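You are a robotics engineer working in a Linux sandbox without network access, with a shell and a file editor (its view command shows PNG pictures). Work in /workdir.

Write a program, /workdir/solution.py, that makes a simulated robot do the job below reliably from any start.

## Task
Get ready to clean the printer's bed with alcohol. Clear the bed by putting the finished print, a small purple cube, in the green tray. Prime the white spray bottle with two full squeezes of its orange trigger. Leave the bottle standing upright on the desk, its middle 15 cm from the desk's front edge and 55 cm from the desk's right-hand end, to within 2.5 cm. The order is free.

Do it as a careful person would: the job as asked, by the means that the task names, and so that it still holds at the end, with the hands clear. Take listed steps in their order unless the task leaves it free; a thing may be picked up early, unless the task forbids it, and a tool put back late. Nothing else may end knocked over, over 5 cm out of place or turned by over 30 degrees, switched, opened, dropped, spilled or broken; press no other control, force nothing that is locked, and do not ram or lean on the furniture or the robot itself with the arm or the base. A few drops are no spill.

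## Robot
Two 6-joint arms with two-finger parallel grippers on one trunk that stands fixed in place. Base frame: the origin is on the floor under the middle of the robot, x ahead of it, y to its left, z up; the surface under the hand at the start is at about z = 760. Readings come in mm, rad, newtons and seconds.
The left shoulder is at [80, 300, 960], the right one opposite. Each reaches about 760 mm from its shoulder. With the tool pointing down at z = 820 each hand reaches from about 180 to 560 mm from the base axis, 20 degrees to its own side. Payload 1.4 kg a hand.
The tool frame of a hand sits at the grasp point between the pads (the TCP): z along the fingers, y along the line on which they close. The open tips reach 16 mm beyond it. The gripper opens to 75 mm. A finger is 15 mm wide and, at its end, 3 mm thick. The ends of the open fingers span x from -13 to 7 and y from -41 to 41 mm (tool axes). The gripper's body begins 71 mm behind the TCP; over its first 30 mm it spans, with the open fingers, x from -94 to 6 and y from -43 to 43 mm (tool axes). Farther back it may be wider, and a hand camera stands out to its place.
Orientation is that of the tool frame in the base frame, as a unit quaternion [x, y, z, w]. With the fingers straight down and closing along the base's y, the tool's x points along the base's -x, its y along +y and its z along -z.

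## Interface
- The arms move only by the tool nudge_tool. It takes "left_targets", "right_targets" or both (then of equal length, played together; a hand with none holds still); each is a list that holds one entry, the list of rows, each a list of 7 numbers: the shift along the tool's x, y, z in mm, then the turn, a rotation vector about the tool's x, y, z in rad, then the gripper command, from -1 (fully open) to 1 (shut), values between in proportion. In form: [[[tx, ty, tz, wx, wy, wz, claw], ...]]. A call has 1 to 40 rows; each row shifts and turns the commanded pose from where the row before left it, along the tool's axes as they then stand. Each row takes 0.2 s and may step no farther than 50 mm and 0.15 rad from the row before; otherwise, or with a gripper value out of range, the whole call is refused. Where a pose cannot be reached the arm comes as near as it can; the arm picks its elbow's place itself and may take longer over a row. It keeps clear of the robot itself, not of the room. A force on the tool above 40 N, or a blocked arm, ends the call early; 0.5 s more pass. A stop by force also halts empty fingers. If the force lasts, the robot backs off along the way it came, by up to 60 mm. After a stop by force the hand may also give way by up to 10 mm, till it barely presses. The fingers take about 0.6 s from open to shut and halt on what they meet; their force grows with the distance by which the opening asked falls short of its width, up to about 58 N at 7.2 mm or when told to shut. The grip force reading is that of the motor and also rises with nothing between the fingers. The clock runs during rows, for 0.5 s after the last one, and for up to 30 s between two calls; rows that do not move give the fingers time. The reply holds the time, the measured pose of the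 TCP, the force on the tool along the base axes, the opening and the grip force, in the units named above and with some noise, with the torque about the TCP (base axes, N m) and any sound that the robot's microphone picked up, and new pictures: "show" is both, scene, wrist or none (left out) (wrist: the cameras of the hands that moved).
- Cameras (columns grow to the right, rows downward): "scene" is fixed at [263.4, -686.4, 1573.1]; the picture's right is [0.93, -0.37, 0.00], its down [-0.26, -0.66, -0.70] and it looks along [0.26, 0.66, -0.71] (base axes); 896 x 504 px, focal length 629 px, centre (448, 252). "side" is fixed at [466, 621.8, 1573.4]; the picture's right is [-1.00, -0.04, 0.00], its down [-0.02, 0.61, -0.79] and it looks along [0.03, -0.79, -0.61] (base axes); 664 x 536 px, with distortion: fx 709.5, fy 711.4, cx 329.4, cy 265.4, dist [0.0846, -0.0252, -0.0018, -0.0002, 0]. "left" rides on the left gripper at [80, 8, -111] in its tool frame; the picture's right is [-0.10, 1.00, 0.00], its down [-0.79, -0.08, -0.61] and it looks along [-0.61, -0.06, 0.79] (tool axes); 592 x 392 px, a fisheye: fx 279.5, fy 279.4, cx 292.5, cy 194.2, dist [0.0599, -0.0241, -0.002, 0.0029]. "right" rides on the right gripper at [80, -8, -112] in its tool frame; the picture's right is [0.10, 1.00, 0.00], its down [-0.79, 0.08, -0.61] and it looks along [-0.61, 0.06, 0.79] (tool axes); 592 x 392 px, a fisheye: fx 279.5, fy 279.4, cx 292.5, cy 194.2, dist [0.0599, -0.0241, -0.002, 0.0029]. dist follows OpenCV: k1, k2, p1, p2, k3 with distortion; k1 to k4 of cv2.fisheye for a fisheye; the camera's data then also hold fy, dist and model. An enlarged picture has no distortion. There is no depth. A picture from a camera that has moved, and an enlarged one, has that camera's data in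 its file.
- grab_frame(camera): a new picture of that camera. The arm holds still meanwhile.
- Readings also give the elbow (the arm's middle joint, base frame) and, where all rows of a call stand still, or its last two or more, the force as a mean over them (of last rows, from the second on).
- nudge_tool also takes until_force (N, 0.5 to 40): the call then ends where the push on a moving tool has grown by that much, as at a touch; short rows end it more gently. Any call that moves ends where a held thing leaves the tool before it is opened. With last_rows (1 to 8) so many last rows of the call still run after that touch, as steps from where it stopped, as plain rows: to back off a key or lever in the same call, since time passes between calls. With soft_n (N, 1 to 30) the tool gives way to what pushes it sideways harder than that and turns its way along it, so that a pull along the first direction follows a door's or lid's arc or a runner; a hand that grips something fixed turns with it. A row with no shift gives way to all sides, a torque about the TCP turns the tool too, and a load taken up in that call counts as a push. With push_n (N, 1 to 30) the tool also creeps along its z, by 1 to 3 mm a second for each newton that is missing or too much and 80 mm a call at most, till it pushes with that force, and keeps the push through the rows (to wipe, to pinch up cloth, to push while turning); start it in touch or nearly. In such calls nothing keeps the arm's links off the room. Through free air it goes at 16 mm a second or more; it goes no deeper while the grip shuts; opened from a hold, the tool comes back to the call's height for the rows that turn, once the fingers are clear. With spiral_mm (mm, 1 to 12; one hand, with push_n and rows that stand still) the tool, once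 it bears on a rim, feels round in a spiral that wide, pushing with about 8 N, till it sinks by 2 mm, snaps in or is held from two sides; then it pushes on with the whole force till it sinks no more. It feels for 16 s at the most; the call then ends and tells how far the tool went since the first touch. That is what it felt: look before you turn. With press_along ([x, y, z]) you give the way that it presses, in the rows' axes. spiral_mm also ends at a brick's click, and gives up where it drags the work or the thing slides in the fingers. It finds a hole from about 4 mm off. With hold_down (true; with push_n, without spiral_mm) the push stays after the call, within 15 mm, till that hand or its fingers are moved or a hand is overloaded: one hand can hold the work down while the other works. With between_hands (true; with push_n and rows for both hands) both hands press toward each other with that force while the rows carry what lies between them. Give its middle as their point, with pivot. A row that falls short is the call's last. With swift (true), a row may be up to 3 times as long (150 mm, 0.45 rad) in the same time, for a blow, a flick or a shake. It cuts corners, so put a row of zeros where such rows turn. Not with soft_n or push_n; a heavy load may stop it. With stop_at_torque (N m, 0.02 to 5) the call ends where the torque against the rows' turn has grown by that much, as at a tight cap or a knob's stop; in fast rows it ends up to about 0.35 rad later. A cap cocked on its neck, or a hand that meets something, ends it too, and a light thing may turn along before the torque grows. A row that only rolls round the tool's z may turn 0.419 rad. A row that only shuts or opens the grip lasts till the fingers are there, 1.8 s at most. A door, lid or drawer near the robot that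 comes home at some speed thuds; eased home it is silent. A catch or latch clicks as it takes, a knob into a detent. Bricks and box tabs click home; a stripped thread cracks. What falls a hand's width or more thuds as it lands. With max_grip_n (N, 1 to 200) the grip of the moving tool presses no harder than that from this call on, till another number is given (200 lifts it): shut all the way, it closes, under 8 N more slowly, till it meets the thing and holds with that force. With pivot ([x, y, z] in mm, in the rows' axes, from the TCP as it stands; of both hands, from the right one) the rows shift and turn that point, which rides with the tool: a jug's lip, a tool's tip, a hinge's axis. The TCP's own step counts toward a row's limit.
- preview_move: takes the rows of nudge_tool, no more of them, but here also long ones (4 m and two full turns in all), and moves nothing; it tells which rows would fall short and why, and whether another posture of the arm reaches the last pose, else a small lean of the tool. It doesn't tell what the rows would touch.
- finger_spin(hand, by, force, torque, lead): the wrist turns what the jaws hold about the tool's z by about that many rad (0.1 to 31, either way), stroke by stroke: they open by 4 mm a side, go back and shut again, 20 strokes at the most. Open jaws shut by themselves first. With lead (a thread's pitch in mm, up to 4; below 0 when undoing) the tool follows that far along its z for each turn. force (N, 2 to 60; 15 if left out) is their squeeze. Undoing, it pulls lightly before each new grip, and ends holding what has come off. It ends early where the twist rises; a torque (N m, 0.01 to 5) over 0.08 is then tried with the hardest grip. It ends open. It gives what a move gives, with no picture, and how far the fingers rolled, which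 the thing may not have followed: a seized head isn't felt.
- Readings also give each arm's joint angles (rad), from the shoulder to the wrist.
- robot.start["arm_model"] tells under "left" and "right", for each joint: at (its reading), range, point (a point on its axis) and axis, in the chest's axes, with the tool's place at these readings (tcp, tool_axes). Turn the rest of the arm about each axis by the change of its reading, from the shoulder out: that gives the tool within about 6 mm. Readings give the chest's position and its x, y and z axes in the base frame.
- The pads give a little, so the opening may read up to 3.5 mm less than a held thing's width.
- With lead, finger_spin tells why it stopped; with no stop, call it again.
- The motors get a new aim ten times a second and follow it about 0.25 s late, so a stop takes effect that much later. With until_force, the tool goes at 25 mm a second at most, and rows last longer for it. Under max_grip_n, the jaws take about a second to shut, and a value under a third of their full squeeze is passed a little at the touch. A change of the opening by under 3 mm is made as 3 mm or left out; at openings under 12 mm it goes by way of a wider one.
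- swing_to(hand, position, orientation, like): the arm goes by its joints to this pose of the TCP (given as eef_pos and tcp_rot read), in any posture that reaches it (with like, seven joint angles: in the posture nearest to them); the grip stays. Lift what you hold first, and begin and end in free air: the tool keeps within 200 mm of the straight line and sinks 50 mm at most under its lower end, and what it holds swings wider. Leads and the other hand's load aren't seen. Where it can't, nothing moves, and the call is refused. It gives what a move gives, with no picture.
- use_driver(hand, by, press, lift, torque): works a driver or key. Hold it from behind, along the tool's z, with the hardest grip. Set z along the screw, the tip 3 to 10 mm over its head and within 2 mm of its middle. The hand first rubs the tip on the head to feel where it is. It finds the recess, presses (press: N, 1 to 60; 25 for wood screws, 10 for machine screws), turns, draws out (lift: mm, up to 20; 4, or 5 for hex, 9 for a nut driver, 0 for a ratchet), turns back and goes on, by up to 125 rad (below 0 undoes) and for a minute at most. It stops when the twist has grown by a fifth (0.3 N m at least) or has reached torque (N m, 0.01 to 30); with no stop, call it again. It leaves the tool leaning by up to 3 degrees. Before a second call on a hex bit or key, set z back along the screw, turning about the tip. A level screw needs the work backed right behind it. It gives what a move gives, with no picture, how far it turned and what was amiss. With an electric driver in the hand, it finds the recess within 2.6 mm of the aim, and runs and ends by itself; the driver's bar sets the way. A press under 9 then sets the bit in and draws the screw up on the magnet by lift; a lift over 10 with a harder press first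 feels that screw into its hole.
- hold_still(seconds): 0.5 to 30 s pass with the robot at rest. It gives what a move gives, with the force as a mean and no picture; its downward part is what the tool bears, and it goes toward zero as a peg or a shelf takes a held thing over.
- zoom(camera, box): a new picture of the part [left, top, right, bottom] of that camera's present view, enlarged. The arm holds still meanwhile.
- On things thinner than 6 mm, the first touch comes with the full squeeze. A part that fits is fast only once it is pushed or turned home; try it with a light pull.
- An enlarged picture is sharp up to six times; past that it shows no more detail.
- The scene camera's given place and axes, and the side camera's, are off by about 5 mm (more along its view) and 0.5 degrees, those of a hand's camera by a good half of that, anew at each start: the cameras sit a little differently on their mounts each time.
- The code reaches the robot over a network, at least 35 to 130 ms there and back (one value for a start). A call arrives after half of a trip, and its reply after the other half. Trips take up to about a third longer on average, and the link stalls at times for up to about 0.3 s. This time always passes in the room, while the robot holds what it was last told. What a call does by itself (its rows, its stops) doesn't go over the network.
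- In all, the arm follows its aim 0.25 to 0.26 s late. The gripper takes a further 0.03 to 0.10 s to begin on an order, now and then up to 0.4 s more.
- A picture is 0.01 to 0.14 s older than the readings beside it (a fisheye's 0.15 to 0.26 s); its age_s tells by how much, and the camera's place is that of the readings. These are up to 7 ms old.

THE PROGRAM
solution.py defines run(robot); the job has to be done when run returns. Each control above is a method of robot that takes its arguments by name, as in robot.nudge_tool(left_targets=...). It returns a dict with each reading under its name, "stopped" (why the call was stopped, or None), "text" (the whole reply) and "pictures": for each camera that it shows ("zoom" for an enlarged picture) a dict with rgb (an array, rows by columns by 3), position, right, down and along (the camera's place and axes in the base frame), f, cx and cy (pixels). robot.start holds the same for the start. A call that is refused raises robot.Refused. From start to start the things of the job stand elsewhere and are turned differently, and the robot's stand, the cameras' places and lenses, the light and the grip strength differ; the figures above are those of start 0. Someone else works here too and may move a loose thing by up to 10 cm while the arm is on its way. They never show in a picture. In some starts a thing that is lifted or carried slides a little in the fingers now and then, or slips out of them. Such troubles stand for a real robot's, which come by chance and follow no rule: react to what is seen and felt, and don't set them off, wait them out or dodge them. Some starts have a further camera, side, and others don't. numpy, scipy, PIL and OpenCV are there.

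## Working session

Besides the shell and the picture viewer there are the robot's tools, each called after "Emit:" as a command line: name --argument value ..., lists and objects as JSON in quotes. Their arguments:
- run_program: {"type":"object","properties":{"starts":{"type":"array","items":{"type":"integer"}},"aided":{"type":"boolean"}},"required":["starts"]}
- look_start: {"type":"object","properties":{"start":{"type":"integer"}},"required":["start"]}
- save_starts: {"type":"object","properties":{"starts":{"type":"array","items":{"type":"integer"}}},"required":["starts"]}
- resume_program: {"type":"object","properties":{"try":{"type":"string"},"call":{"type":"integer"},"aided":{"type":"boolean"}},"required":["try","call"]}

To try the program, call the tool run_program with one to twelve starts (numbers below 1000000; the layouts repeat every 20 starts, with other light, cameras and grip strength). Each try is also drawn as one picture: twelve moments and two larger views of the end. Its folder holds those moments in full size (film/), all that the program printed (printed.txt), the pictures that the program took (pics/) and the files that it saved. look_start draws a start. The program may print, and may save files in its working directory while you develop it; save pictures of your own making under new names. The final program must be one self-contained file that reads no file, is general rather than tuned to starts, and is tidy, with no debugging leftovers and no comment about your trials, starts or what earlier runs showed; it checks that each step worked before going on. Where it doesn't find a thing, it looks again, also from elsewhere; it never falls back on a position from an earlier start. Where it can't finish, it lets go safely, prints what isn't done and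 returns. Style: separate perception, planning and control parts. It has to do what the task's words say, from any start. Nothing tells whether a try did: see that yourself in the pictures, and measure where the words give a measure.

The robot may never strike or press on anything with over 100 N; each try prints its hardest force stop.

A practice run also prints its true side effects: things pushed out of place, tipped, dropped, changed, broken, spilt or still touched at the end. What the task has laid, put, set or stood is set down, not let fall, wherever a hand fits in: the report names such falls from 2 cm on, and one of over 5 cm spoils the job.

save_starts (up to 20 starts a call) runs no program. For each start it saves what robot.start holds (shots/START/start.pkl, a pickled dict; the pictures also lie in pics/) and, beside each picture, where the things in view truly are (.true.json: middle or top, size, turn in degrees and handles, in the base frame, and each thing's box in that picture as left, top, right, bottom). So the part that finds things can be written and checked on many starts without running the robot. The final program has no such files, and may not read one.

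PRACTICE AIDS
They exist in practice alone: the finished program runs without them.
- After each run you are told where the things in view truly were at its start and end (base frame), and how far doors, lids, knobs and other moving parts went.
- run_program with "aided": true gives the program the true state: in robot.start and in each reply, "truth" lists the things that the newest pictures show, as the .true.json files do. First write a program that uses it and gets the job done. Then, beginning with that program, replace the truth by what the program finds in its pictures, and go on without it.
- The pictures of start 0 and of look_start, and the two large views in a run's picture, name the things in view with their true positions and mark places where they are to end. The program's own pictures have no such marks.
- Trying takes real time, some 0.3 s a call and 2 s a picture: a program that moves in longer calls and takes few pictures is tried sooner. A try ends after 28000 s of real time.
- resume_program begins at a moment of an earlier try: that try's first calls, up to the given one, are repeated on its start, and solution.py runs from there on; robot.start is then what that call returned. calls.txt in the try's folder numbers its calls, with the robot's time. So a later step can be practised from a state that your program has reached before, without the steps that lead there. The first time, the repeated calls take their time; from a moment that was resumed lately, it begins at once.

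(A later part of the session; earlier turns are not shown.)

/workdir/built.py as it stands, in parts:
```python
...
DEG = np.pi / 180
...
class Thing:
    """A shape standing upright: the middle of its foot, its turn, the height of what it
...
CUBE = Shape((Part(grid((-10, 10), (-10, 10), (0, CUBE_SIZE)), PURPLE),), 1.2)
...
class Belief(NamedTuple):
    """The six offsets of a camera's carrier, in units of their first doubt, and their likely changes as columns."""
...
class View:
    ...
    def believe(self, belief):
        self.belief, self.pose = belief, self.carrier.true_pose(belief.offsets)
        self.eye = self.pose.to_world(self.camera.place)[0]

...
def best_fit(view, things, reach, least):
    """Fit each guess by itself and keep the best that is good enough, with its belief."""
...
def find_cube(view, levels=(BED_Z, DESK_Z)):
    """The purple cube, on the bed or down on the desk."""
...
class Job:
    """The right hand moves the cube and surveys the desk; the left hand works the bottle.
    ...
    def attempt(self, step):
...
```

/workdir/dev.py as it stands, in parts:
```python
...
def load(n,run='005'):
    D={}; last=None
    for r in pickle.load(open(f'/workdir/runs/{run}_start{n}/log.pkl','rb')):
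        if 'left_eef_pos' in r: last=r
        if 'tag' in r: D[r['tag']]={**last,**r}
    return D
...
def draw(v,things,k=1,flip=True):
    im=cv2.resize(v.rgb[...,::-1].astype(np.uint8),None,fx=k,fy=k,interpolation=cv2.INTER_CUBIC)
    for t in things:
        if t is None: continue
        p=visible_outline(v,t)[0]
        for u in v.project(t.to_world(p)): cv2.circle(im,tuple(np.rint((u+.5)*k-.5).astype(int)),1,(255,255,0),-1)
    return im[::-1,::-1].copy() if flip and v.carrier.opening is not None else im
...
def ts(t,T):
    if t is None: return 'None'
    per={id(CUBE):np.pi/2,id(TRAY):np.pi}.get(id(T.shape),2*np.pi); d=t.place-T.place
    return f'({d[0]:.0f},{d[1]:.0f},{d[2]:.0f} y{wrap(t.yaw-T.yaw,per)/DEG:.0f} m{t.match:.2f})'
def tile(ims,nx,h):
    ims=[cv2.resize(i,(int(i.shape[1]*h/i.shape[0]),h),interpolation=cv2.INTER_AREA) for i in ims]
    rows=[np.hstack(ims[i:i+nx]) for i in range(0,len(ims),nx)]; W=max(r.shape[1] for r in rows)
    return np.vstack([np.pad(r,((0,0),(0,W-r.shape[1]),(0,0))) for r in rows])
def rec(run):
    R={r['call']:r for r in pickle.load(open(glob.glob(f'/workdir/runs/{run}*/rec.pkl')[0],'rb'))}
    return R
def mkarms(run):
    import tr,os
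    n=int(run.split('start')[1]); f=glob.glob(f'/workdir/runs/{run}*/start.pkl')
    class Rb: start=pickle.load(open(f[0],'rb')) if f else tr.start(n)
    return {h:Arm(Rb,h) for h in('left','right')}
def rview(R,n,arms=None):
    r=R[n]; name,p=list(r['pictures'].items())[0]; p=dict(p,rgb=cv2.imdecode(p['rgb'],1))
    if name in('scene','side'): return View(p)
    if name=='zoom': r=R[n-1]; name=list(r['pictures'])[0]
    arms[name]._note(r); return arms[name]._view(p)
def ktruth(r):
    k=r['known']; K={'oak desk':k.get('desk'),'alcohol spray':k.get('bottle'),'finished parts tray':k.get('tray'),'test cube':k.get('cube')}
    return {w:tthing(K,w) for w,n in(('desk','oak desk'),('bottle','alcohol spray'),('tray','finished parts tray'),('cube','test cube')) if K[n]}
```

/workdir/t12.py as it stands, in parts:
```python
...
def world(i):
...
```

```bash
cd /workdir && cat > t61.py <<'E'
from dev import *
run='025_start58'
R=rec(run); arms=mkarms(run)
ims=[]
for n in sorted(R):
    if n in (15,16,19,20,31,32):
        v=rview(R,n,arms)
        ims.append(draw(v,[],1))
cv2.imwrite('/tmp/v.png',tile(ims,3,392))
print(R[16].keys())
E
OMP_NUM_THREADS=1 python t61.py; cat wrap.py
```

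```text
dict_keys(['stopped', 'text', '7.90 times; it has an f, cx and cy of its own', 'truth', 'pictures', 'call', 'name', 'known'])

# ---------------- DEV WRAPPER ----------------
import pickle, traceback, functools, time as _time
_run = run
_LOG = open('dbg.txt', 'w', buffering=1); _K = {}; _REC = []; _N = [0]
def _p(*a): print(*a, file=_LOG)
def _r(v, n=0): return '(' + ' '.join('%.*f' % (n, x) for x in np.ravel(v)) + ')'
def _truth(r):
    for t in r.get('truth') or []:
        n = t['name']
        if n == 'test cube':
            if any(u['name'] == n and u['centre'][2] > 850 for u in r['truth']) and t['centre'][2] < 850 or t['centre'][1] > 300: continue
            if t['centre'][2] < 850:
                if 'tray' not in _K: continue
                o = (np.array(t['centre']) - _K['tray']['centre']) @ turn(_K['tray']['yaw'] * DEG * UP)
                if min(np.hypot(o[0] + 32.3, o[1] + 3.9), np.hypot(o[0] + 67.7, o[1] - 3)) < 6: continue
            n = 'cube'
        n = {'finished parts tray': 'tray', 'alcohol spray': 'bottle', 'oak desk': 'desk', 'alcohol spray trigger': 'trig'}.get(n, n)
        if n in ('cube', 'tray', 'bottle') and n in _K and (np.abs(np.array(_K[n]['centre']) - t['centre']).max() > 0.5 or t['tilt'] != _K[n]['tilt']): _p('      T', n, t['centre'], t['yaw'], 'tilt', t['tilt'])
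        if n == 'trig' and n in _K and t['now'] != _K[n]['now']: _p('      T trig', t['now'])
        _K[n] = t
def _tt(what):
    t = _K.get(what if what != 'bed' else 'desk')
    if not t: return None
    c = np.array(t['centre']); a = t['yaw'] * DEG
    return {'cube': (c - [0, 0, 10], a), 'tray': (c - [0, 0, 15], a), 'desk': (c + [-416, -905, 380.], 0), 'bed': (c + [-35, -594, 528.], 0),
            'bottle': (c + [9.5 * np.cos(a), 9.5 * np.sin(a), -112], a - np.pi)}[what]
def _ts(t):
    if t is None: return 'None'
    what = {id(CUBE): 'cube', id(TRAY): 'tray', id(DESK): 'desk', id(BED): 'bed'}.get(id(t.shape), 'bottle'); T = _tt(what)
    s = f'{what}{_r(t.place)} y{t.yaw / DEG:.0f} m{t.match:.2f}'
    return s + (f' err{_r(t.place - T[0])} y{wrap(t.yaw - T[1], {"cube": np.pi / 2, "tray": np.pi}.get(what, 2 * np.pi)) / DEG:.0f}' if T else '')
class _Rob:
    def __init__(s, robot): s._r = robot; s.start = robot.start; s.Refused = robot.Refused; _truth(robot.start)
    def __getattr__(s, name):
        def call(**k):
            r = getattr(s._r, name)(**k); _N[0] += 1
            if name == 'nudge_tool':
                h = 'left' if 'left_targets' in k else 'right'; rows = np.array(k[h + '_targets'][0]); R = Rotation.from_quat(r[h + '_tcp_rot']).as_matrix()
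                opt = {a: b for a, b in k.items() if 'targets' not in a and a != 'press_along'}
                if not k.get('show') or r['stopped']: _p(f"  {_N[0]} {r['t']} {h[0]} n{len(rows)} d{_r(R @ rows[:, :3].sum(0))} -> {_r(r[h + '_eef_pos'], 1)} y{np.degrees(np.arctan2(R[0, 1] * -1, R[1, 1])):.0f} p{np.degrees(np.arcsin(-R[2, 2])):.0f} F{_r(r[h + '_wrist_force'])} w{r[h + '_gripper_width']} g{r[h + '_gripper_force']}", opt or '', r['stopped'] or '', *[l for l in r['text'].split('\n') if 'out of reach' in l or 'heard' in l])
            if name == 'swing_to': h = k['hand']; _p(f"  {_N[0]} {r['t']} swing", _r(k['position']), '->', _r(r[h + '_eef_pos'], 1), f"F{_r(r[h + '_wrist_force'])} w{r[h + '_gripper_width']} g{r[h + '_gripper_force']}", r['stopped'] or '', r.get('heard') or '')
            _truth(r); _REC.append({**r, 'call': _N[0], 'name': name, 'known': dict(_K)})
            return r
        return call
def _spy(name, fmt):
    f = globals()[name]
    def g(*a, **k):
        t0 = _time.process_time(); r = f(*a, **k); _p('   ', f'[{_N[0]}]', name, fmt(a, r), '%.1fs' % (_time.process_time() - t0)); return r
    globals()[name] = g
def _es(v):
    rd = v.reading if isinstance(v, Arm) else v.carrier.reading
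    return f'E{_r(turn_vector(v.pose.axes @ rd.axes.T) / DEG, 1)}{_r(v.pose.place - rd.place)}'
for _n in 'find_cube', 'find_tray', 'find_bottle', 'find_desk': _spy(_n, lambda a, r: _ts(r) + ' ' + _es(a[0]))
for _n in 'plan_cube_grasp', 'plan_cube_drop', 'plan_neck_grasp': _spy(_n, lambda a, r: f'{_r(r.in_thing)} y{wrap(r.yaw) / DEG:.0f} p{r.pitch / DEG:.0f}')
_spy('plan_path', lambda a, r: ' '.join(_r(p.place) for p in r) + ' c%.0f m%.0f' % (min(a[0].clearance(between(x, y, np.linspace(0, 1, 20)), a[1].opening).min() for x, y in zip([a[1].pose] + r, r)), min(a[1].margin(between(x, y, np.linspace(0, 1, 20))).min() for x, y in zip([a[1].pose] + r, r))))
_spy('shows_cube_in', lambda a, r: str(r))
_spy('find_mount', lambda a, r: 'None' if r is None else _r(r, 1))
_sa = Job.see_again
def _sa2(s, arm, *a, **k):
    r = _sa(s, arm, *a, **k); _p('   ', f'[{_N[0]}] again', _ts(r), _es(arm), 'axis' + _r(arm.pose.to_own(r.to_world([0, 0, 173])), 1) if r.shape is BOTTLE else ''); return r
Job.see_again = _sa2
_mg = Job.magnify
def _mg2(s, arm, *a, **k):
    r = _mg(s, arm, *a, **k); _p('   ', f'[{_N[0]}] zoom', _ts(r[1]), _es(arm)); return r
Job.magnify = _mg2
_fit = fit
def fit(view, things, reach):
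    r = _fit(view, things, reach)
    if len(things) > 1:
        _p('   ', f'[{_N[0]}] fit', ' | '.join(map(_ts, r)), _es(view))
    return r
_sv = survey
def survey(view, last):
    r = _sv(view, last)
    if 'bottle' in r: _p(f'    [{_N[0]}] survey', _ts(r['bottle']), 'GOAL miss seen', _r(r['desk'].to_own(r['bottle'].to_world(BOTTLE_MIDDLE))[:2] - [150, 550], 1), 'true', _r((_tt('bottle')[0] + 7 * turn(_tt('bottle')[1] * UP)[:, 0] - _tt('desk')[0])[:2] - [150, 550], 1) if 'bottle' in _K and 'desk' in _K else '')
    return r
for _n, _f in list(vars(Job).items()):
    if callable(_f) and _n not in ('__init__', 'travel', 'see', 'fixed_views', 'rest_pose', 'attempt', 'holds_cube', 'see_again', 'round_neck', 'rest', 'free_hand', 'inspect', 'magnify'):
        def _w(f=_f, n=_n):
            def g(*a, **k):
                if not n.startswith('_'): _p('==', n)
                try: return f(*a, **k)
                except Setback as e: _p('!! SETBACK', n, e); raise
            return g
        setattr(Job, _n, _w())
_move = Arm._follow; _JL = []
def _mv(s, pts, *a):
    l0 = s.lead.copy(); _move(s, pts, *a); _p('        miss', _r(s.pose.place - pts[-1].place, 1), 'sag', _r(1000 * s.sag), f'L{s.load:.1f}' if s.load else '')
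    _JL.append((s.side, l0, s.lead.copy(), s.sag, s.reach.angles(s.reading), s.reach.angles(pts[-1]) - s.offsets, s.claw))
Arm._follow = _mv
_hop = Arm.hop
def _hp(s, pose, *a):
    _hop(s, pose, *a); _p('        miss', _r(s.pose.place - pose.place, 1), 'sag', _r(1000 * s.sag), f'L{s.load:.1f}')
Arm.hop = _hp
def run(robot):
    pickle.dump(dict(robot.start), open('start.pkl', 'wb'))
    try: _run(_Rob(robot))
    except Exception: _p(traceback.format_exc()); raise
    finally:
        for r in _REC:
            for p in (r.get('pictures') or {}).values(): p['rgb'] = cv2.imencode('.png', p['rgb'])[1]
        pickle.dump(_JL, open('jl.pkl', 'wb')); pickle.dump(_REC, open('rec.pkl', 'wb'))
```

View /tmp/v.png

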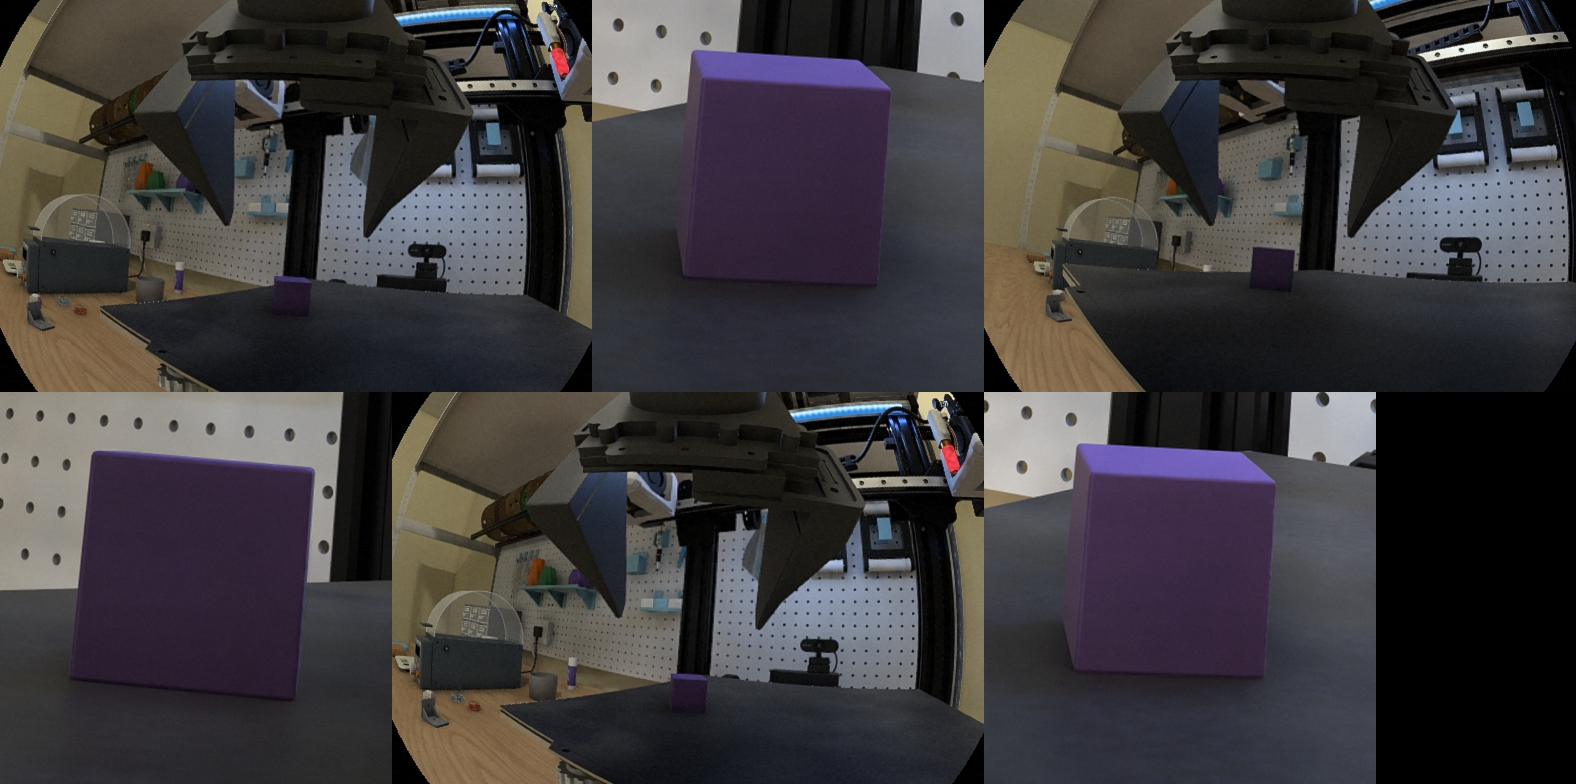

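```bash
cd /workdir && cat src/d_control.py | sed -n 1,200p; grep -n "class Shape" -A48 src/a_head.py; grep -n "^CUBE" src/a_head.py
```

```text
# =============================================================================
# Control: move one arm, work its gripper and look through its camera
# =============================================================================

# Friction lets each joint rest this far behind its command, whichever way it last turned.
JOINT_PLAY = np.array([2.5, 11.0, 7.0, 6.0, 4.0, 3.0]) / 1000
JOINT_STIFFNESS = np.array([80.0, 80.0, 80.0, 10.0, 10.0, 10.0])
MOST_SAG, MOST_LOAD, MOST_MISS, EMPTY_OPENING = 0.04, 14.0, 35.0, 10.0


class Arm:
    """One arm, with its latest readings and the offsets of its joints that its pictures have shown.

    The offsets turn the hand far more than they shift it, at least where it stands at the start.
    The joints are soft, so their command has four parts: the angles wanted, a lead that takes up
    their play, the bend that a load (N) gives them, and the sag, which is what else the readings show.
    """

    def __init__(self, robot, side):
        self.robot, self.side = robot, side
        self.reach = Reach(robot.start["arm_model"][side], np.array(robot.start["chest position"]))
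        self.belief, self.mount, self.claw, self.clicks = Belief(), None, -1.0, 0
        self._note(robot.start)
        self.command, self.lead, self.load = self.angles, np.zeros(6), 0.0
        self.modes = self.reach.modes(self.reading) * HAND_DOUBT
        self._view(robot.start["pictures"][side])

    def _note(self, reply):
        turned = Rotation.from_quat(reply[f"{self.side}_tcp_rot"]).as_matrix()
        self.reading = Pose(np.array(reply[f"{self.side}_eef_pos"], float), turned)
        self.angles, self.opening = self.reach.angles(self.reading), reply[f"{self.side}_gripper_width"]
        self.joints = reply[f"{self.side}_joint angles"]
        self.clicks += "click" in str(reply.get("heard"))

    def _swing(self):
        """Send the command as a pose, not as steps."""
        place, axes = self.reach.pose(self.command)
        reply = self.robot.swing_to(hand=self.side, position=place.tolist(), like=self.joints,
                                    orientation=Rotation.from_matrix(axes).as_quat().tolist())
        self._note(reply)
        return reply

    def _give_up(self, reason):
        """The robot has not kept to the command: set it to where the arm now is, and begin the step anew."""
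        self.command, self.lead, self.load = self.angles.clip(*self.reach.limits.T), np.zeros(6), 0.0
        with suppress(self.robot.Refused):
            self._swing()
        raise Setback(f"the {self.side} arm was {reason}")

    def _view(self, picture):
        angles = self.angles
        carrier = Carrier(self.reading, lambda offsets: self.reach.pose(angles + self.modes @ offsets), self.opening)
        if self.mount is None:
            self.mount = find_mount(View(picture, carrier))
        return View(picture, carrier, self.belief, np.zeros(3) if self.mount is None else self.mount)

    def _play(self, rows, **options):
        """Run the rows; gives the last reply."""
        for first in range(0, len(rows), 40):
            batch = [[float(value) for value in row] for row in rows[first:first + 40]]
            reply = self.robot.nudge_tool(**{f"{self.side}_targets": [batch]}, **options)
            self._note(reply)
            if reply["stopped"] or "out of reach" in reply["text"]:
                self._give_up(reply["stopped"] or "at the end of its reach")
        return reply

    def _still(self, count):
        return [[0, 0, 0, 0, 0, 0, self.claw]] * count

    def _wait(self, **options):
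        """Hold still until the arm has stopped swinging; gives the last reply."""
        for _ in range(4):
            before = self.reading
            reply = self._play(self._still(1), **options)
            if distance(before, self.reading) < 2.5:
                break
        return reply

    def _bend(self, angles):
        return self.load * self.reach.levers(angles) / JOINT_STIFFNESS

    def _aim(self, angles, pose, sag):
        """Set the command that takes the joints from these angles to the pose; gives their angles there."""
        step = self.reach.angles(pose) - self.offsets - angles
        step[(np.abs(step) < 0.002 + 0.15 * JOINT_PLAY) & (step * self.lead <= 0)] = 0
        angles, self.lead = angles + step, np.where(step == 0, self.lead, JOINT_PLAY * np.sign(step))
        self.command = (angles + self.lead + sag + self._bend(angles)).clip(*self.reach.limits.T)
        return angles

    def _follow(self, poses, sag):
        """Go through the poses, while the allowance for sag changes to that given."""
        angles, rows = self.angles, []
        for pose, allowance in zip(poses, np.linspace(self.sag, sag, len(poses) + 1)[1:]):
            before = self.reach.pose(self.command)
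            angles = self._aim(angles, pose, allowance)
            after = self.reach.pose(self.command)
            shift, swing = before.to_own(after.place), turn_vector(before.axes.T @ after.axes)
            parts = 1 + int(max(np.linalg.norm(shift) / 45, np.linalg.norm(swing) / 0.14))
            stops = between(before, after, np.linspace(0, 1, parts + 1))
            rows += [[*(b - a) @ axes, *swing / parts, self.claw] for a, b, axes in zip(stops.place, stops.place[1:], stops.axes)]
        self._play(rows)

    @property
    def offsets(self):
        return self.modes @ self.belief.offsets

    @property
    def pose(self):
        return self.reach.pose(self.angles + self.offsets)

    @property
    def sag(self):
        return (self.command - self.lead - self._bend(self.angles) - self.angles).clip(-MOST_SAG, MOST_SAG)

    def margin(self, poses):
        return self.reach.margin(poses, self.offsets)

    def miss(self, pose):
        return distance(self.pose, pose, 100.0)

    def move(self, *points, speed=120.0, sag=None):
        """Go through the poses in straight lines, at that speed in mm a second.

        A touch falsifies the sag, so a move away from one is given the sag as it was in free air.
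        """
        poses = []
        for start, end in zip((self.pose,) + points, points):
            count = 2 + int(distance(start, end) / min(0.2 * speed, 20))
            poses += map(Pose, *between(start, end, np.arange(1, count + 1) / count))
        self._follow(poses, self.sag if sag is None else sag)
        if self.miss(points[-1]) > 5:
            self._wait()
        if self.miss(points[-1]) > MOST_MISS:
            raise Setback(f"the {self.side} hand did not get to its place")

    def settle(self, pose, tolerance):
        """Take out what the soft joints leave over of a move to this pose, as long as that gets on."""
        last = np.inf
        while tolerance < self.miss(pose) < 0.7 * last:
            last = self.miss(pose)
            self.move(pose, speed=80.0)

    def hop(self, pose, sag, load):
        """One short step with a load. The arm then trails so far that rows would count as blocked."""
        self.load = load
        self._aim(self.angles, pose, sag)
        try:
            stopped = self._swing()["stopped"]
        except self.robot.Refused:
            stopped = "at the end of its reach"
        if stopped:
            self._give_up(stopped)

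    def take_weight(self, sag):
        """Bear more and more of what the hand holds, until it comes off its support."""
        start = self.pose
        while self.pose.place[2] < start.place[2] + 7:
            if self.load > MOST_LOAD:
                raise Setback("a thing does not come off the desk")
            self.hop(start.moved(10 * UP), sag, self.load + (0.7 if self.load else 2.5))

    def give_weight(self, pose, sag):
        """Sink to the pose and hand the load over to what is below. Fingers that have lost it stay up."""
        if self.opening < EMPTY_OPENING:
            pose, self.load = self.pose, 0.0
        for load in np.linspace(self.load, 0, 6)[1:]:
            self.hop(pose, sag, load)

    def set_opening(self, opening, steps=1):
        claws = np.linspace(1 - 2 * self.opening / FULL_OPENING, 1 - 2 * opening / FULL_OPENING, steps + 1)[1:].clip(-1, 1)
        self.claw = claws[-1]
        self._play([[0, 0, 0, 0, 0, 0, claw] for claw in claws] + self._still(1), max_grip_n=200)

    def let_go(self, opening):
        """Open the fingers. A setback must not leave that half done."""
        with suppress(Setback):
            return self.set_opening(opening, steps=3)
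        self.set_opening(opening)

    def grip(self, force):
        """Shut the fingers with that force."""
        self.claw = 1.0
        self._play(self._still(3), max_grip_n=force)

    def look(self):
        return self._view(self._wait(show="wrist")["pictures"][self.side])

    def zoom(self, view, points):
        """An enlarged picture of the part of the last view that holds these points."""
        pixels = view.project(points)
        box = np.clip([pixels.min(0) - 12, pixels.max(0) + 12], 0, view.size).astype(int)
        return self._view(self.robot.zoom(camera=self.side, box=box.ravel().tolist())["pictures"]["zoom"])


126:class Shape:
127-    """Parts, and the spacing of points along their outline."""
128-    parts: tuple
129-    spacing: float
130-
131-    def outline(self, eye):
132-        """Visible outline points in the shape's own frame: places, normals, colours, weights."""
133-        found = []
134-        for part in self.parts:
135-            if not part.weight:
136-                continue
137-            points, normals = part.rim(eye, self.spacing)
138-            rays = unit(points + 0.8 * normals - eye)
139-            ranges = np.linalg.norm(points - eye, axis=1)
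140-            keep = np.ones(len(points), bool)
141-            for other in self.parts:
142-                if other is not part:
143-                    entry = other.entry(eye, rays)
144-                    keep &= np.isinf(entry) if other.colour == part.colour else entry > ranges - 1
145-            count = keep.sum()
146-            found.append((points[keep], normals[keep], np.full(count, part.colour), np.full(count, part.weight)))
147-        return [np.concatenate(column) for column in zip(*found)]
148-
149-
150-@dataclass(frozen=True)
151-class Edges:
152-    """Straight edges of furniture that stands square to the robot: start, end and count of points.
153-
154-    Seen from above, the colour lies to the right of each edge.
155-    """
156-    colour: int
157-    lines: tuple
158-
159-    def outline(self, eye):
160-        points = np.vstack([np.linspace(*line) for line in self.lines])
161-        ways = np.vstack([[np.subtract(end, start)] * count for start, end, count in self.lines])
162-        return points, unit(np.cross(ways, points - eye)), np.full(len(points), self.colour), np.ones(len(points))
163-
164-
165-@dataclass(frozen=True)
166-class Thing:
167-    """A shape standing upright: the middle of its foot, its turn, the height of what it
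168-    stands on, and the share of its outline that a picture bore out."""
169-    shape: Shape | Edges
170-    place: np.ndarray
171-    yaw: float = 0.0
172-    level: float = DESK_Z
173-    match: float = 0.0
174-
191:CUBE_SIZE = 20.0
192:CUBE = Shape((Part(grid((-10, 10), (-10, 10), (0, CUBE_SIZE)), PURPLE),), 1.2)
```

```bash
cd /workdir && cat > t62.py <<'E'
"""Replay the 025 runs and keep the state at each enlarged look at the cube."""
from dev import *
import built, copy, io, contextlib
from multiprocessing import Pool
class Done(Exception): pass
def one(run):
    R=rec(run); out=[]
    class Rb:
        start=pickle.load(open(f'runs/{run}/start.pkl','rb')); n=0
        class Refused(Exception): pass
        def __getattr__(s,name):
            def call(**k):
                s.n+=1; r=R.get(s.n)
                if r is None or r['name']!=name: raise Done(s.n)
                r=dict(r); r['pictures']={a:dict(p,rgb=cv2.imdecode(p['rgb'],1)) for a,p in (r.get('pictures') or {}).items()}
                return r
            return call
    rb=Rb(); job=Job(rb); last={}
    look=job.right.look
    def lk():
        v=look(); last['belief']=job.right.belief; last['known']=job.world.cube; return v
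    job.right.look=lk
    mg=job.magnify
    def mg2(arm,view,thing):
        b=arm.belief; r=mg(arm,view,thing)
        if thing.shape is CUBE:
            f=lambda t: t and (t.place,t.yaw,t.level,t.match)
            out.append(dict(run=run,n=rb.n,before=tuple(last['belief']),known=f(last['known']),belief=tuple(b),thing=f(thing),got=f(r[1])))
        return r
    job.magnify=mg2
    try:
        with contextlib.redirect_stdout(io.StringIO()):
            job.attempt(job.raise_hands); job.attempt(job.get_bearings); job.attempt(job.clear_bed)
    except Done as e: print(run,'stopped',e)
    return out
if __name__=='__main__':
    runs=[f.split('/')[-1] for f in sorted(glob.glob('runs/025_*')+glob.glob('runs/024_*'))]
    with Pool(2) as p: D=sum(p.map(one,runs,1),[])
    pickle.dump(D,open('set3.pkl','wb')); print(len(D))
E
time OMP_NUM_THREADS=1 python t62.py
```

```text
multiprocessing.pool.RemoteTraceback: 
"""
Traceback (most recent call last):
  File "/workdir/t62.py", line 33, in one
    job.attempt(job.raise_hands); job.attempt(job.get_bearings); job.attempt(job.clear_bed)
                                                                 ~~~~~~~~~~~^^^^^^^^^^^^^^^
  File "/workdir/built.py", line 1335, in attempt
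    if step():
       ~~~~^^
  File "/workdir/built.py", line 1510, in clear_bed
    self.put_cube()
    ~~~~~~~~~~~~~^^
  File "/workdir/built.py", line 1496, in put_cube
    self.see_again(arm, world.tray, "tray")
    ~~~~~~~~~~~~~~^^^^^^^^^^^^^^^^^^^^^^^^^
  File "/workdir/built.py", line 1382, in see_again
    view, seen = self.see(arm, lambda view: track(view, thing, finder) if finder else refit(view, thing))
                 ~~~~~~~~^^^^^^^^^^^^^^^^^^^^^^^^^^^^^^^^^^^^^^^^^^^^^^^^^^^^^^^^^^^^^^^^^^^^^^^^^^^^^^^^
  File "/workdir/built.py", line 1364, in see
    view = arm.look()
  File "/workdir/t62.py", line 21, in lk
    v=look(); last['belief']=job.right.belief; last['known']=job.world.cube; return v
  File "/workdir/built.py", line 1298, in look
    return self._view(self._wait(show="wrist")["pictures"][self.side])
                      ~~~~~~~~~~~~~~~~~~~~~~~~~~~~~~~~~~~~^^^^^^^^^^^
KeyError: 'right'
"""

The above exception was the direct cause of the following exception:

Traceback (most recent call last):
  File "/workdir/t62.py", line 38, in <module>
    with Pool(2) as p: D=sum(p.map(one,runs,1),[])
                             ~~~~~^^^^^^^^^^^^
KeyError: 'right'

real	2m10.458s
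user	3m52.412s
sys	0m17.149s
```

```bash
cd /workdir && sed -i 's/except Done as e/except (Done,KeyError) as e/' t62.py && sed -i 's/^    job.magnify=mg2/    job.magnify=mg2\n    def stop(): raise Done("picked")\n    job.put_cube=stop/' t62.py && time OMP_NUM_THREADS=1 python t62.py
```

```text
024_start40 stopped 28
024_start43 stopped picked
024_start44 stopped picked
024_start46 stopped picked
024_start48 stopped 10
025_start28 stopped picked
025_start51 stopped picked
025_start58 stopped picked
025_start63 stopped picked
024_start41 stopped picked
024_start42 stopped 16
024_start45 stopped picked
024_start47 stopped picked
024_start49 stopped picked
025_start50 stopped picked
025_start52 stopped picked
025_start53 stopped picked
025_start55 stopped picked
025_start56 stopped picked
025_start57 stopped picked
025_start59 stopped picked
94
real	1m48.762s
user	3m8.682s
sys	0m18.129s
```

```bash
cd /workdir && cat > t63.py <<'E'
from dev import *
from multiprocessing import Pool
D=pickle.load(open('set3.pkl','rb'))
def T(t): return t and Thing(CUBE,t[0],t[1],t[2],t[3])
def one(run):
    R=rec(run); arms=mkarms(run); out=[]
    for d in D:
        if d['run']!=run: continue
        v=rview(R,d['n'],arms); tr=ktruth(R[d['n']])['cube']; th=T(d['thing'])
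        v.believe(Belief(*d['belief'])); h=v.eye[2]-908
        s=f"{run[2:]} {d['n']} h{h:.0f} in{ts(th,tr)} old{ts(T(d['got']),tr)}"
        a=best_fit(v,[replace(th,yaw=th.yaw+y*DEG) for y in (0,-15,15,-30,30)],6.0,0.5)
        s+=f' A{ts(a,tr) if a else None}'
        v.believe(Belief(*d['before']))
        a=find_cube(v,[th.level])
        s+=f' B{ts(a,tr) if a else None}'
        out.append(s)
    return out
if __name__=='__main__':
    with Pool(2) as p:
        for o in p.map(one,sorted({d['run'] for d in D}),1): print('\n'.join(o))
E
time OMP_NUM_THREADS=1 python t63.py
```

```text
4_start40 14 h154 in(-11,-3,-0 y3 m1.00) old(-1,-1,-0 y4 m0.92) A(-1,0,-0 y-0 m0.98) B(1,1,-0 y4 m0.90)
4_start40 17 h97 in(2,-5,0 y10 m0.91) old(1,-8,0 y11 m0.88) A(0,-4,0 y-2 m1.00) B(-1,-2,0 y-2 m1.00)
4_start40 25 h124 in(-1,-5,-0 y-2 m1.00) old(0,-4,-0 y-1 m1.00) A(1,-5,-0 y-1 m1.00) B(1,-5,-0 y11 m0.89)
4_start41 13 h135 in(-4,2,-0 y-1 m1.00) old(-2,3,-0 y-1 m1.00) A(-2,3,-0 y-1 m1.00) B(-2,3,0 y-2 m1.00)
4_start41 16 h83 in(-3,1,0 y-1 m1.00) old(-3,1,0 y-1 m0.99) A(-3,1,-0 y-2 m0.99) B(-3,1,0 y-1 m0.99)
4_start41 19 h58 in(-3,1,0 y-0 m1.00) old(-3,1,-0 y-1 m1.00) A(-3,1,-0 y-1 m1.00) B(-3,2,-0 y-1 m0.99)
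4_start42 13 h139 in(-4,0,-0 y-1 m0.93) old(-2,1,-0 y-1 m1.00) A(-2,1,0 y-1 m1.00) B(-0,2,0 y-0 m1.00)
4_start43 12 h124 in(-5,6,-0 y0 m1.00) old(-4,6,-0 y-1 m1.00) A(-4,6,-0 y-0 m1.00) B(-3,5,-0 y-1 m1.00)
4_start43 15 h50 in(-5,2,-0 y-0 m1.00) old(-6,2,0 y-0 m0.98) A(-6,2,0 y-0 m0.98) B(-6,4,0 y-0 m0.98)
4_start43 18 h27 in(-1,0,0 y-3 m0.97) old(0,1,0 y-4 m0.99) A(0,1,0 y-4 m0.99) B(1,0,-0 y9 m0.96)
4_start44 12 h121 in(-0,2,-0 y-0 m1.00) old(1,2,0 y-0 m1.00) A(1,2,0 y-0 m1.00) B(2,2,0 y-0 m1.00)
4_start44 15 h57 in(2,-2,-0 y-1 m1.00) old(1,-2,0 y-1 m1.00) A(1,-2,0 y-1 m1.00) B(1,-2,0 y-1 m1.00)
4_start44 18 h32 in(2,-1,0 y-1 m0.98) old(-0,-1,-0 y-1 m0.99) A(-0,-2,-0 y-2 m0.99) B(-0,-1,-0 y-1 m0.99)
4_start45 12 h139 in(0,2,-0 y3 m0.96) old(6,4,-0 y0 m0.99) A(6,4,-0 y-0 m0.99) B(6,4,-0 y-0 m0.99)
4_start45 15 h58 in(8,-0,0 y5 m0.91) old(5,1,0 y-0 m0.93) A(5,1,0 y-0 m0.93) B(6,2,0 y-0 m0.93)
4_start45 19 h33 in(11,-3,0 y3 m0.97) old(7,-2,0 y-0 m0.93) A(7,-3,0 y-1 m0.93) B(7,-3,-0 y-1 m0.92)
4_start46 13 h141 in(-3,7,-0 y-1 m0.96) old(-0,7,-0 y-1 m1.00) A(-0,7,-0 y-1 m1.00) B(1,2,-0 y-0 m1.00)
4_start46 16 h66 in(-0,3,0 y-1 m1.00) old(-1,1,0 y-0 m0.99) A(-1,2,0 y0 m0.99) B(-1,1,0 y-0 m0.97)
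4_start46 19 h46 in(0,1,0 y2 m0.93) old(-1,0,-0 y1 m0.93) A(-0,-0,-0 y-0 m0.94) B(-1,0,-0 y-0 m0.91)
4_start47 12 h156 in(4,-1,-0 y0 m1.00) old(6,-1,-0 y0 m0.99) A(6,-1,-0 y0 m0.99) B(8,-3,-0 y-0 m0.99)
4_start47 15 h106 in(7,-2,0 y1 m1.00) old(8,-2,0 y1 m1.00) A(8,-2,0 y1 m1.00) B(7,-1,0 y1 m1.00)
4_start47 18 h81 in(8,-2,0 y1 m1.00) old(9,-2,0 y1 m1.00) A(9,-3,0 y1 m1.00) B(9,-2,0 y1 m1.00)
4_start49 12 h140 in(-2,1,-0 y-2 m0.97) old(3,2,-0 y-0 m1.00) A(3,2,-0 y-0 m1.00) B(5,1,-0 y-0 m1.00)
4_start49 15 h63 in(2,-1,0 y-1 m1.00) old(2,-2,0 y-0 m1.00) A(2,-2,0 y-1 m1.00) B(2,-2,0 y-0 m1.00)
4_start49 18 h40 in(2,3,-0 y1 m0.94) old(1,2,0 y-0 m0.99) A(1,2,0 y0 m0.99) B(2,2,-0 y-0 m0.99)
5_start28 14 h140 in(-16,6,-0 y-3 m0.96) old(-10,8,-0 y0 m0.98) A(-10,8,-0 y0 m0.98) B(-8,5,-0 y-0 m0.98)
5_start28 17 h79 in(-10,3,-0 y0 m0.96) old(-10,3,-0 y0 m1.00) A(-11,4,-0 y1 m1.00) B(-10,3,-0 y0 m1.00)
5_start28 21 h51 in(-12,3,-0 y-0 m1.00) old(-14,2,-0 y0 m1.00) A(-14,2,-0 y-1 m1.00) B(-13,2,-0 y0 m1.00)
5_start50 12 h156 in(-3,-2,-0 y-1 m0.95) old(3,0,-0 y-0 m1.00) A(3,0,-0 y-0 m1.00) B(2,2,0 y-0 m1.00)
5_start50 15 h100 in(4,-6,-0 y-0 m1.00) old(3,-6,-0 y-0 m1.00) A(3,-6,-0 y-0 m1.00) B(4,-6,-0 y-0 m1.00)
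5_start50 22 h154 in(-7,-5,-0 y-4 m0.97) old(5,-4,-0 y1 m1.00) A(5,-4,-0 y1 m1.00) B(3,-6,-0 y1 m1.00)
5_start50 25 h84 in(4,-6,0 y1 m1.00) old(4,-6,-0 y1 m1.00) A(4,-6,0 y1 m1.00) B(4,-5,0 y1 m1.00)
5_start50 28 h66 in(4,-5,-0 y1 m0.99) old(3,-5,0 y1 m0.99) A(4,-5,0 y2 m0.99) B(4,-5,0 y2 m0.99)
5_start51 13 h155 in(-1,-3,-0 y-3 m0.90) old(7,-2,-0 y0 m1.00) A(7,-2,-0 y0 m1.00) B(8,-3,-0 y0 m1.00)
5_start51 16 h101 in(8,-2,0 y0 m1.00) old(7,-2,0 y1 m1.00) A(7,-2,0 y1 m1.00) B(8,-3,0 y1 m1.00)
5_start51 23 h157 in(8,-6,-0 y0 m0.97) old(6,-6,0 y0 m1.00) A(6,-6,0 y0 m1.00) B(7,-1,-0 y1 m1.00)
5_start51 26 h106 in(6,-4,0 y-0 m1.00) old(7,-5,0 y0 m1.00) A(7,-5,0 y0 m1.00) B(6,-4,0 y0 m1.00)
5_start51 29 h83 in(8,-2,0 y0 m0.98) old(8,-2,0 y1 m1.00) A(8,-2,0 y1 m1.00) B(7,-1,0 y1 m1.00)
5_start52 13 h138 in(5,6,0 y-3 m0.97) old(5,7,0 y-2 m1.00) A(5,7,0 y-2 m1.00) B(6,8,0 y-3 m1.00)
5_start52 16 h79 in(9,6,0 y2 m0.99) old(7,6,0 y1 m0.97) A(7,6,0 y1 m0.97) B(7,6,0 y1 m0.96)
5_start52 23 h138 in(3,3,-0 y-0 m1.00) old(8,4,-0 y1 m1.00) A(8,4,-0 y1 m1.00) B(8,6,0 y2 m1.00)
5_start52 26 h68 in(10,1,0 y0 m1.00) old(10,1,0 y0 m1.00) A(10,1,0 y0 m1.00) B(9,2,0 y0 m0.99)
5_start52 29 h41 in(10,1,0 y-0 m1.00) old(9,1,-0 y0 m0.98) A(9,1,-0 y0 m0.98) B(9,1,-0 y0 m0.98)
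5_start53 13 h156 in(9,-1,-0 y-1 m1.00) old(11,-0,-0 y-0 m1.00) A(10,-1,0 y-0 m1.00) B(12,2,0 y0 m1.00)
5_start53 16 h80 in(13,-1,0 y-1 m1.00) old(14,-1,0 y-1 m1.00) A(13,-2,0 y-1 m1.00) B(11,-1,0 y-1 m1.00)
5_start53 19 h60 in(14,1,0 y-1 m1.00) old(14,0,0 y-0 m1.00) A(13,-0,0 y-0 m1.00) BNone
5_start54 12 h118 in(7,7,-0 y-2 m0.98) old(10,7,-0 y-0 m1.00) A(10,7,-0 y-0 m1.00) B(11,4,0 y-1 m1.00)
5_start54 15 h19 in(8,4,0 y1 m0.96) old(8,3,-0 y0 m0.95) A(9,6,-0 y22 m0.99) B(8,4,0 y1 m0.95)
5_start54 18 h-8 in(51,-7,0 y-26 m0.76) old(55,-9,-0 y-16 m0.90) A(54,-7,-0 y-14 m0.92) B(52,-8,0 y40 m0.78)
5_start54 27 h94 in(9,9,-0 y-1 m1.00) old(10,10,-0 y0 m1.00) A(10,10,-0 y0 m1.00) B(9,10,0 y0 m1.00)
5_start54 30 h24 in(10,8,0 y8 m0.99) old(8,6,-0 y0 m0.79) A(8,7,-0 y10 m1.00) B(7,9,0 y24 m0.81)
5_start54 33 h-3 in(27,-1,0 y2 m0.93) old(26,0,-0 y2 m0.97) A(26,0,-0 y2 m0.97) B(26,1,0 y23 m0.92)
5_start54 43 h100 in(9,8,-0 y0 m0.96) old(11,8,-0 y0 m1.00) A(11,8,-0 y0 m1.00) B(10,9,0 y0 m1.00)
5_start54 46 h21 in(8,5,0 y0 m1.00) old(8,5,-0 y0 m0.96) A(10,7,-0 y20 m0.99) B(10,6,0 y19 m0.99)
5_start54 49 h-5 in(37,-4,0 y-4 m0.94) old(37,-4,-0 y-5 m0.96) A(37,-4,-0 y-5 m0.96) B(35,-3,0 y27 m0.88)
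5_start54 57 h101 in(10,9,-0 y-0 m0.99) old(10,10,-0 y-0 m1.00) A(10,10,-0 y-0 m1.00) B(10,9,0 y0 m1.00)
5_start54 60 h18 in(8,7,0 y0 m0.92) old(8,6,-0 y0 m0.97) A(8,6,-0 y0 m0.97) B(7,7,0 y1 m0.96)
5_start54 63 h-8 in(52,-7,0 y-15 m0.91) old(53,-7,-0 y-17 m0.90) A(52,-6,-0 y-16 m0.92) B(49,-6,0 y38 m0.82)
5_start54 72 h102 in(6,14,-0 y-2 m0.99) old(9,14,-0 y0 m1.00) A(9,14,-0 y-0 m1.00) B(9,11,0 y1 m1.00)
5_start54 75 h20 in(8,11,0 y9 m0.97) old(7,10,-0 y1 m0.98) A(7,8,-0 y0 m0.99) B(7,10,0 y1 m0.97)
5_start54 78 h-6 in(38,1,0 y-3 m0.91) old(37,1,-0 y-4 m0.95) A(37,1,-0 y-4 m0.95) B(35,2,0 y29 m0.89)
5_start54 88 h99 in(9,12,-0 y-4 m0.98) old(10,13,-0 y-0 m1.00) A(11,12,-0 y-1 m1.00) B(9,13,0 y0 m1.00)
5_start54 91 h20 in(8,9,0 y1 m0.97) old(7,8,-0 y0 m0.98) A(8,7,-0 y-0 m0.98) B(7,10,0 y1 m0.97)
5_start54 94 h-4 in(32,0,0 y0 m0.93) old(31,1,0 y-0 m0.96) A(31,1,0 y-0 m0.96) B(29,3,0 y26 m0.91)
5_start54 103 h99 in(9,11,-0 y-7 m0.96) old(10,12,-0 y-0 m1.00) A(10,12,-0 y-0 m1.00) B(10,11,0 y1 m1.00)
5_start54 106 h18 in(8,8,0 y0 m0.99) old(7,8,0 y1 m0.98) A(7,8,0 y1 m0.98) B(8,11,0 y17 m0.74)
5_start54 118 h120 in(8,9,-0 y4 m1.00) old(10,10,-0 y0 m1.00) A(10,10,-0 y0 m1.00) B(11,8,0 y1 m1.00)
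5_start54 121 h20 in(9,8,0 y1 m0.99) old(8,7,-0 y1 m0.99) A(8,8,-0 y1 m0.99) B(8,8,0 y1 m0.98)
5_start54 124 h-4 in(34,-2,0 y-17 m0.95) old(37,-1,0 y-2 m0.95) A(37,-1,0 y-1 m0.95) B(36,0,0 y28 m0.91)
5_start55 13 h101 in(19,6,-0 y1 m1.00) old(20,6,0 y1 m1.00) A(20,6,0 y1 m1.00) B(20,5,0 y1 m1.00)
5_start55 17 h28 in(22,3,0 y2 m0.98) old(21,2,-0 y0 m0.99) A(21,3,-0 y2 m1.00) B(21,4,0 y1 m1.00)
5_start55 21 h11 in(21,3,0 y6 m0.98) old(21,3,-0 y5 m1.00) A(21,3,-0 y5 m1.00) B(21,4,0 y8 m1.00)
5_start56 14 h157 in(1,4,-0 y0 m0.99) old(4,4,-0 y-2 m1.00) A(4,4,-0 y-2 m1.00) B(8,4,0 y-0 m1.00)
5_start56 17 h93 in(5,5,0 y-2 m1.00) old(6,5,0 y-2 m1.00) A(6,5,0 y-1 m1.00) B(6,4,0 y-2 m1.00)
5_start56 20 h72 in(7,3,0 y-1 m1.00) old(8,3,-0 y-2 m1.00) A(8,3,-0 y-2 m1.00) B(7,2,0 y-2 m1.00)
5_start57 12 h138 in(-3,1,-0 y1 m1.00) old(3,2,-0 y-1 m1.00) A(3,2,-0 y-1 m1.00) B(4,-0,-0 y-1 m1.00)
5_start57 15 h84 in(1,2,-0 y-0 m0.96) old(0,3,0 y0 m0.98) A(1,3,0 y1 m0.98) B(1,3,0 y0 m0.98)
5_start57 22 h155 in(-4,3,-0 y1 m1.00) old(-0,4,-0 y-0 m0.99) A(-0,4,-0 y-0 m0.99) B(2,2,-0 y6 m0.89)
5_start57 25 h95 in(-1,3,0 y-0 m1.00) old(-1,2,-0 y3 m0.94) A(-1,2,-0 y3 m0.96) B(-0,2,0 y3 m0.89)
5_start57 28 h71 in(-1,2,0 y1 m0.99) old(-1,3,-0 y5 m0.85) A(-1,3,0 y0 m0.95) B(-1,3,-0 y5 m0.83)
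5_start58 13 h121 in(6,-0,-0 y-1 m0.97) old(7,-0,-0 y-0 m1.00) A(7,0,-0 y-0 m1.00) B(8,-2,-0 y-0 m1.00)
5_start58 16 h46 in(24,7,-0 y9 m0.92) old(25,7,0 y11 m0.78) A(4,-2,0 y-0 m0.94) B(4,-1,0 y-0 m0.91)
5_start58 20 h19 in(4,-2,0 y7 m0.99) old(4,-2,-0 y1 m1.00) A(4,-2,-0 y1 m1.00) B(4,-2,0 y5 m0.99)
5_start58 29 h122 in(5,-0,-0 y-3 m0.94) old(7,-0,-0 y-0 m1.00) A(7,-0,-0 y-0 m1.00) B(8,1,-0 y-0 m0.99)
5_start58 32 h49 in(26,8,-0 y3 m0.90) old(27,8,0 y12 m0.78) A(27,9,0 y13 m0.79) B(4,-0,0 y-0 m0.93)
5_start58 39 h105 in(5,1,-0 y-1 m0.94) old(6,2,-0 y-0 m0.99) A(6,2,-0 y-0 m0.99) B(7,-0,-0 y-0 m0.99)
5_start58 42 h45 in(1,1,0 y-2 m0.94) old(4,2,-0 y0 m0.94) A(3,2,-0 y0 m0.94) B(4,2,0 y0 m0.92)
5_start58 45 h18 in(1,4,0 y-1 m0.99) old(3,4,0 y-2 m1.00) A(3,4,0 y-2 m1.00) B(3,5,0 y-2 m1.00)
5_start59 12 h155 in(6,5,-0 y-0 m1.00) old(10,5,-0 y1 m0.97) A(10,5,-0 y1 m0.97) B(10,5,0 y1 m0.97)
5_start59 15 h97 in(12,4,0 y-0 m1.00) old(13,3,0 y0 m1.00) A(12,4,0 y-2 m1.00) B(12,4,0 y0 m0.99)
5_start59 18 h78 in(14,4,0 y0 m1.00) old(14,4,0 y0 m1.00) A(14,4,0 y0 m1.00) B(13,4,0 y0 m1.00)
5_start63 12 h121 in(-6,5,-0 y-1 m0.96) old(-5,5,-0 y-0 m1.00) A(-5,5,-0 y-0 m1.00) B(-4,3,-0 y-0 m1.00)
5_start63 15 h49 in(-5,5,0 y-1 m0.97) old(-7,4,-0 y-0 m0.99) A(-7,4,-0 y-0 m0.99) B(-6,3,0 y-0 m0.99)
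5_start63 18 h25 in(-4,2,0 y2 m0.97) old(-3,3,0 y2 m1.00) A(-3,3,0 y2 m1.00) B(-3,2,0 y1 m1.00)
real	0m40.559s
user	1m16.476s
sys	0m1.428s
```

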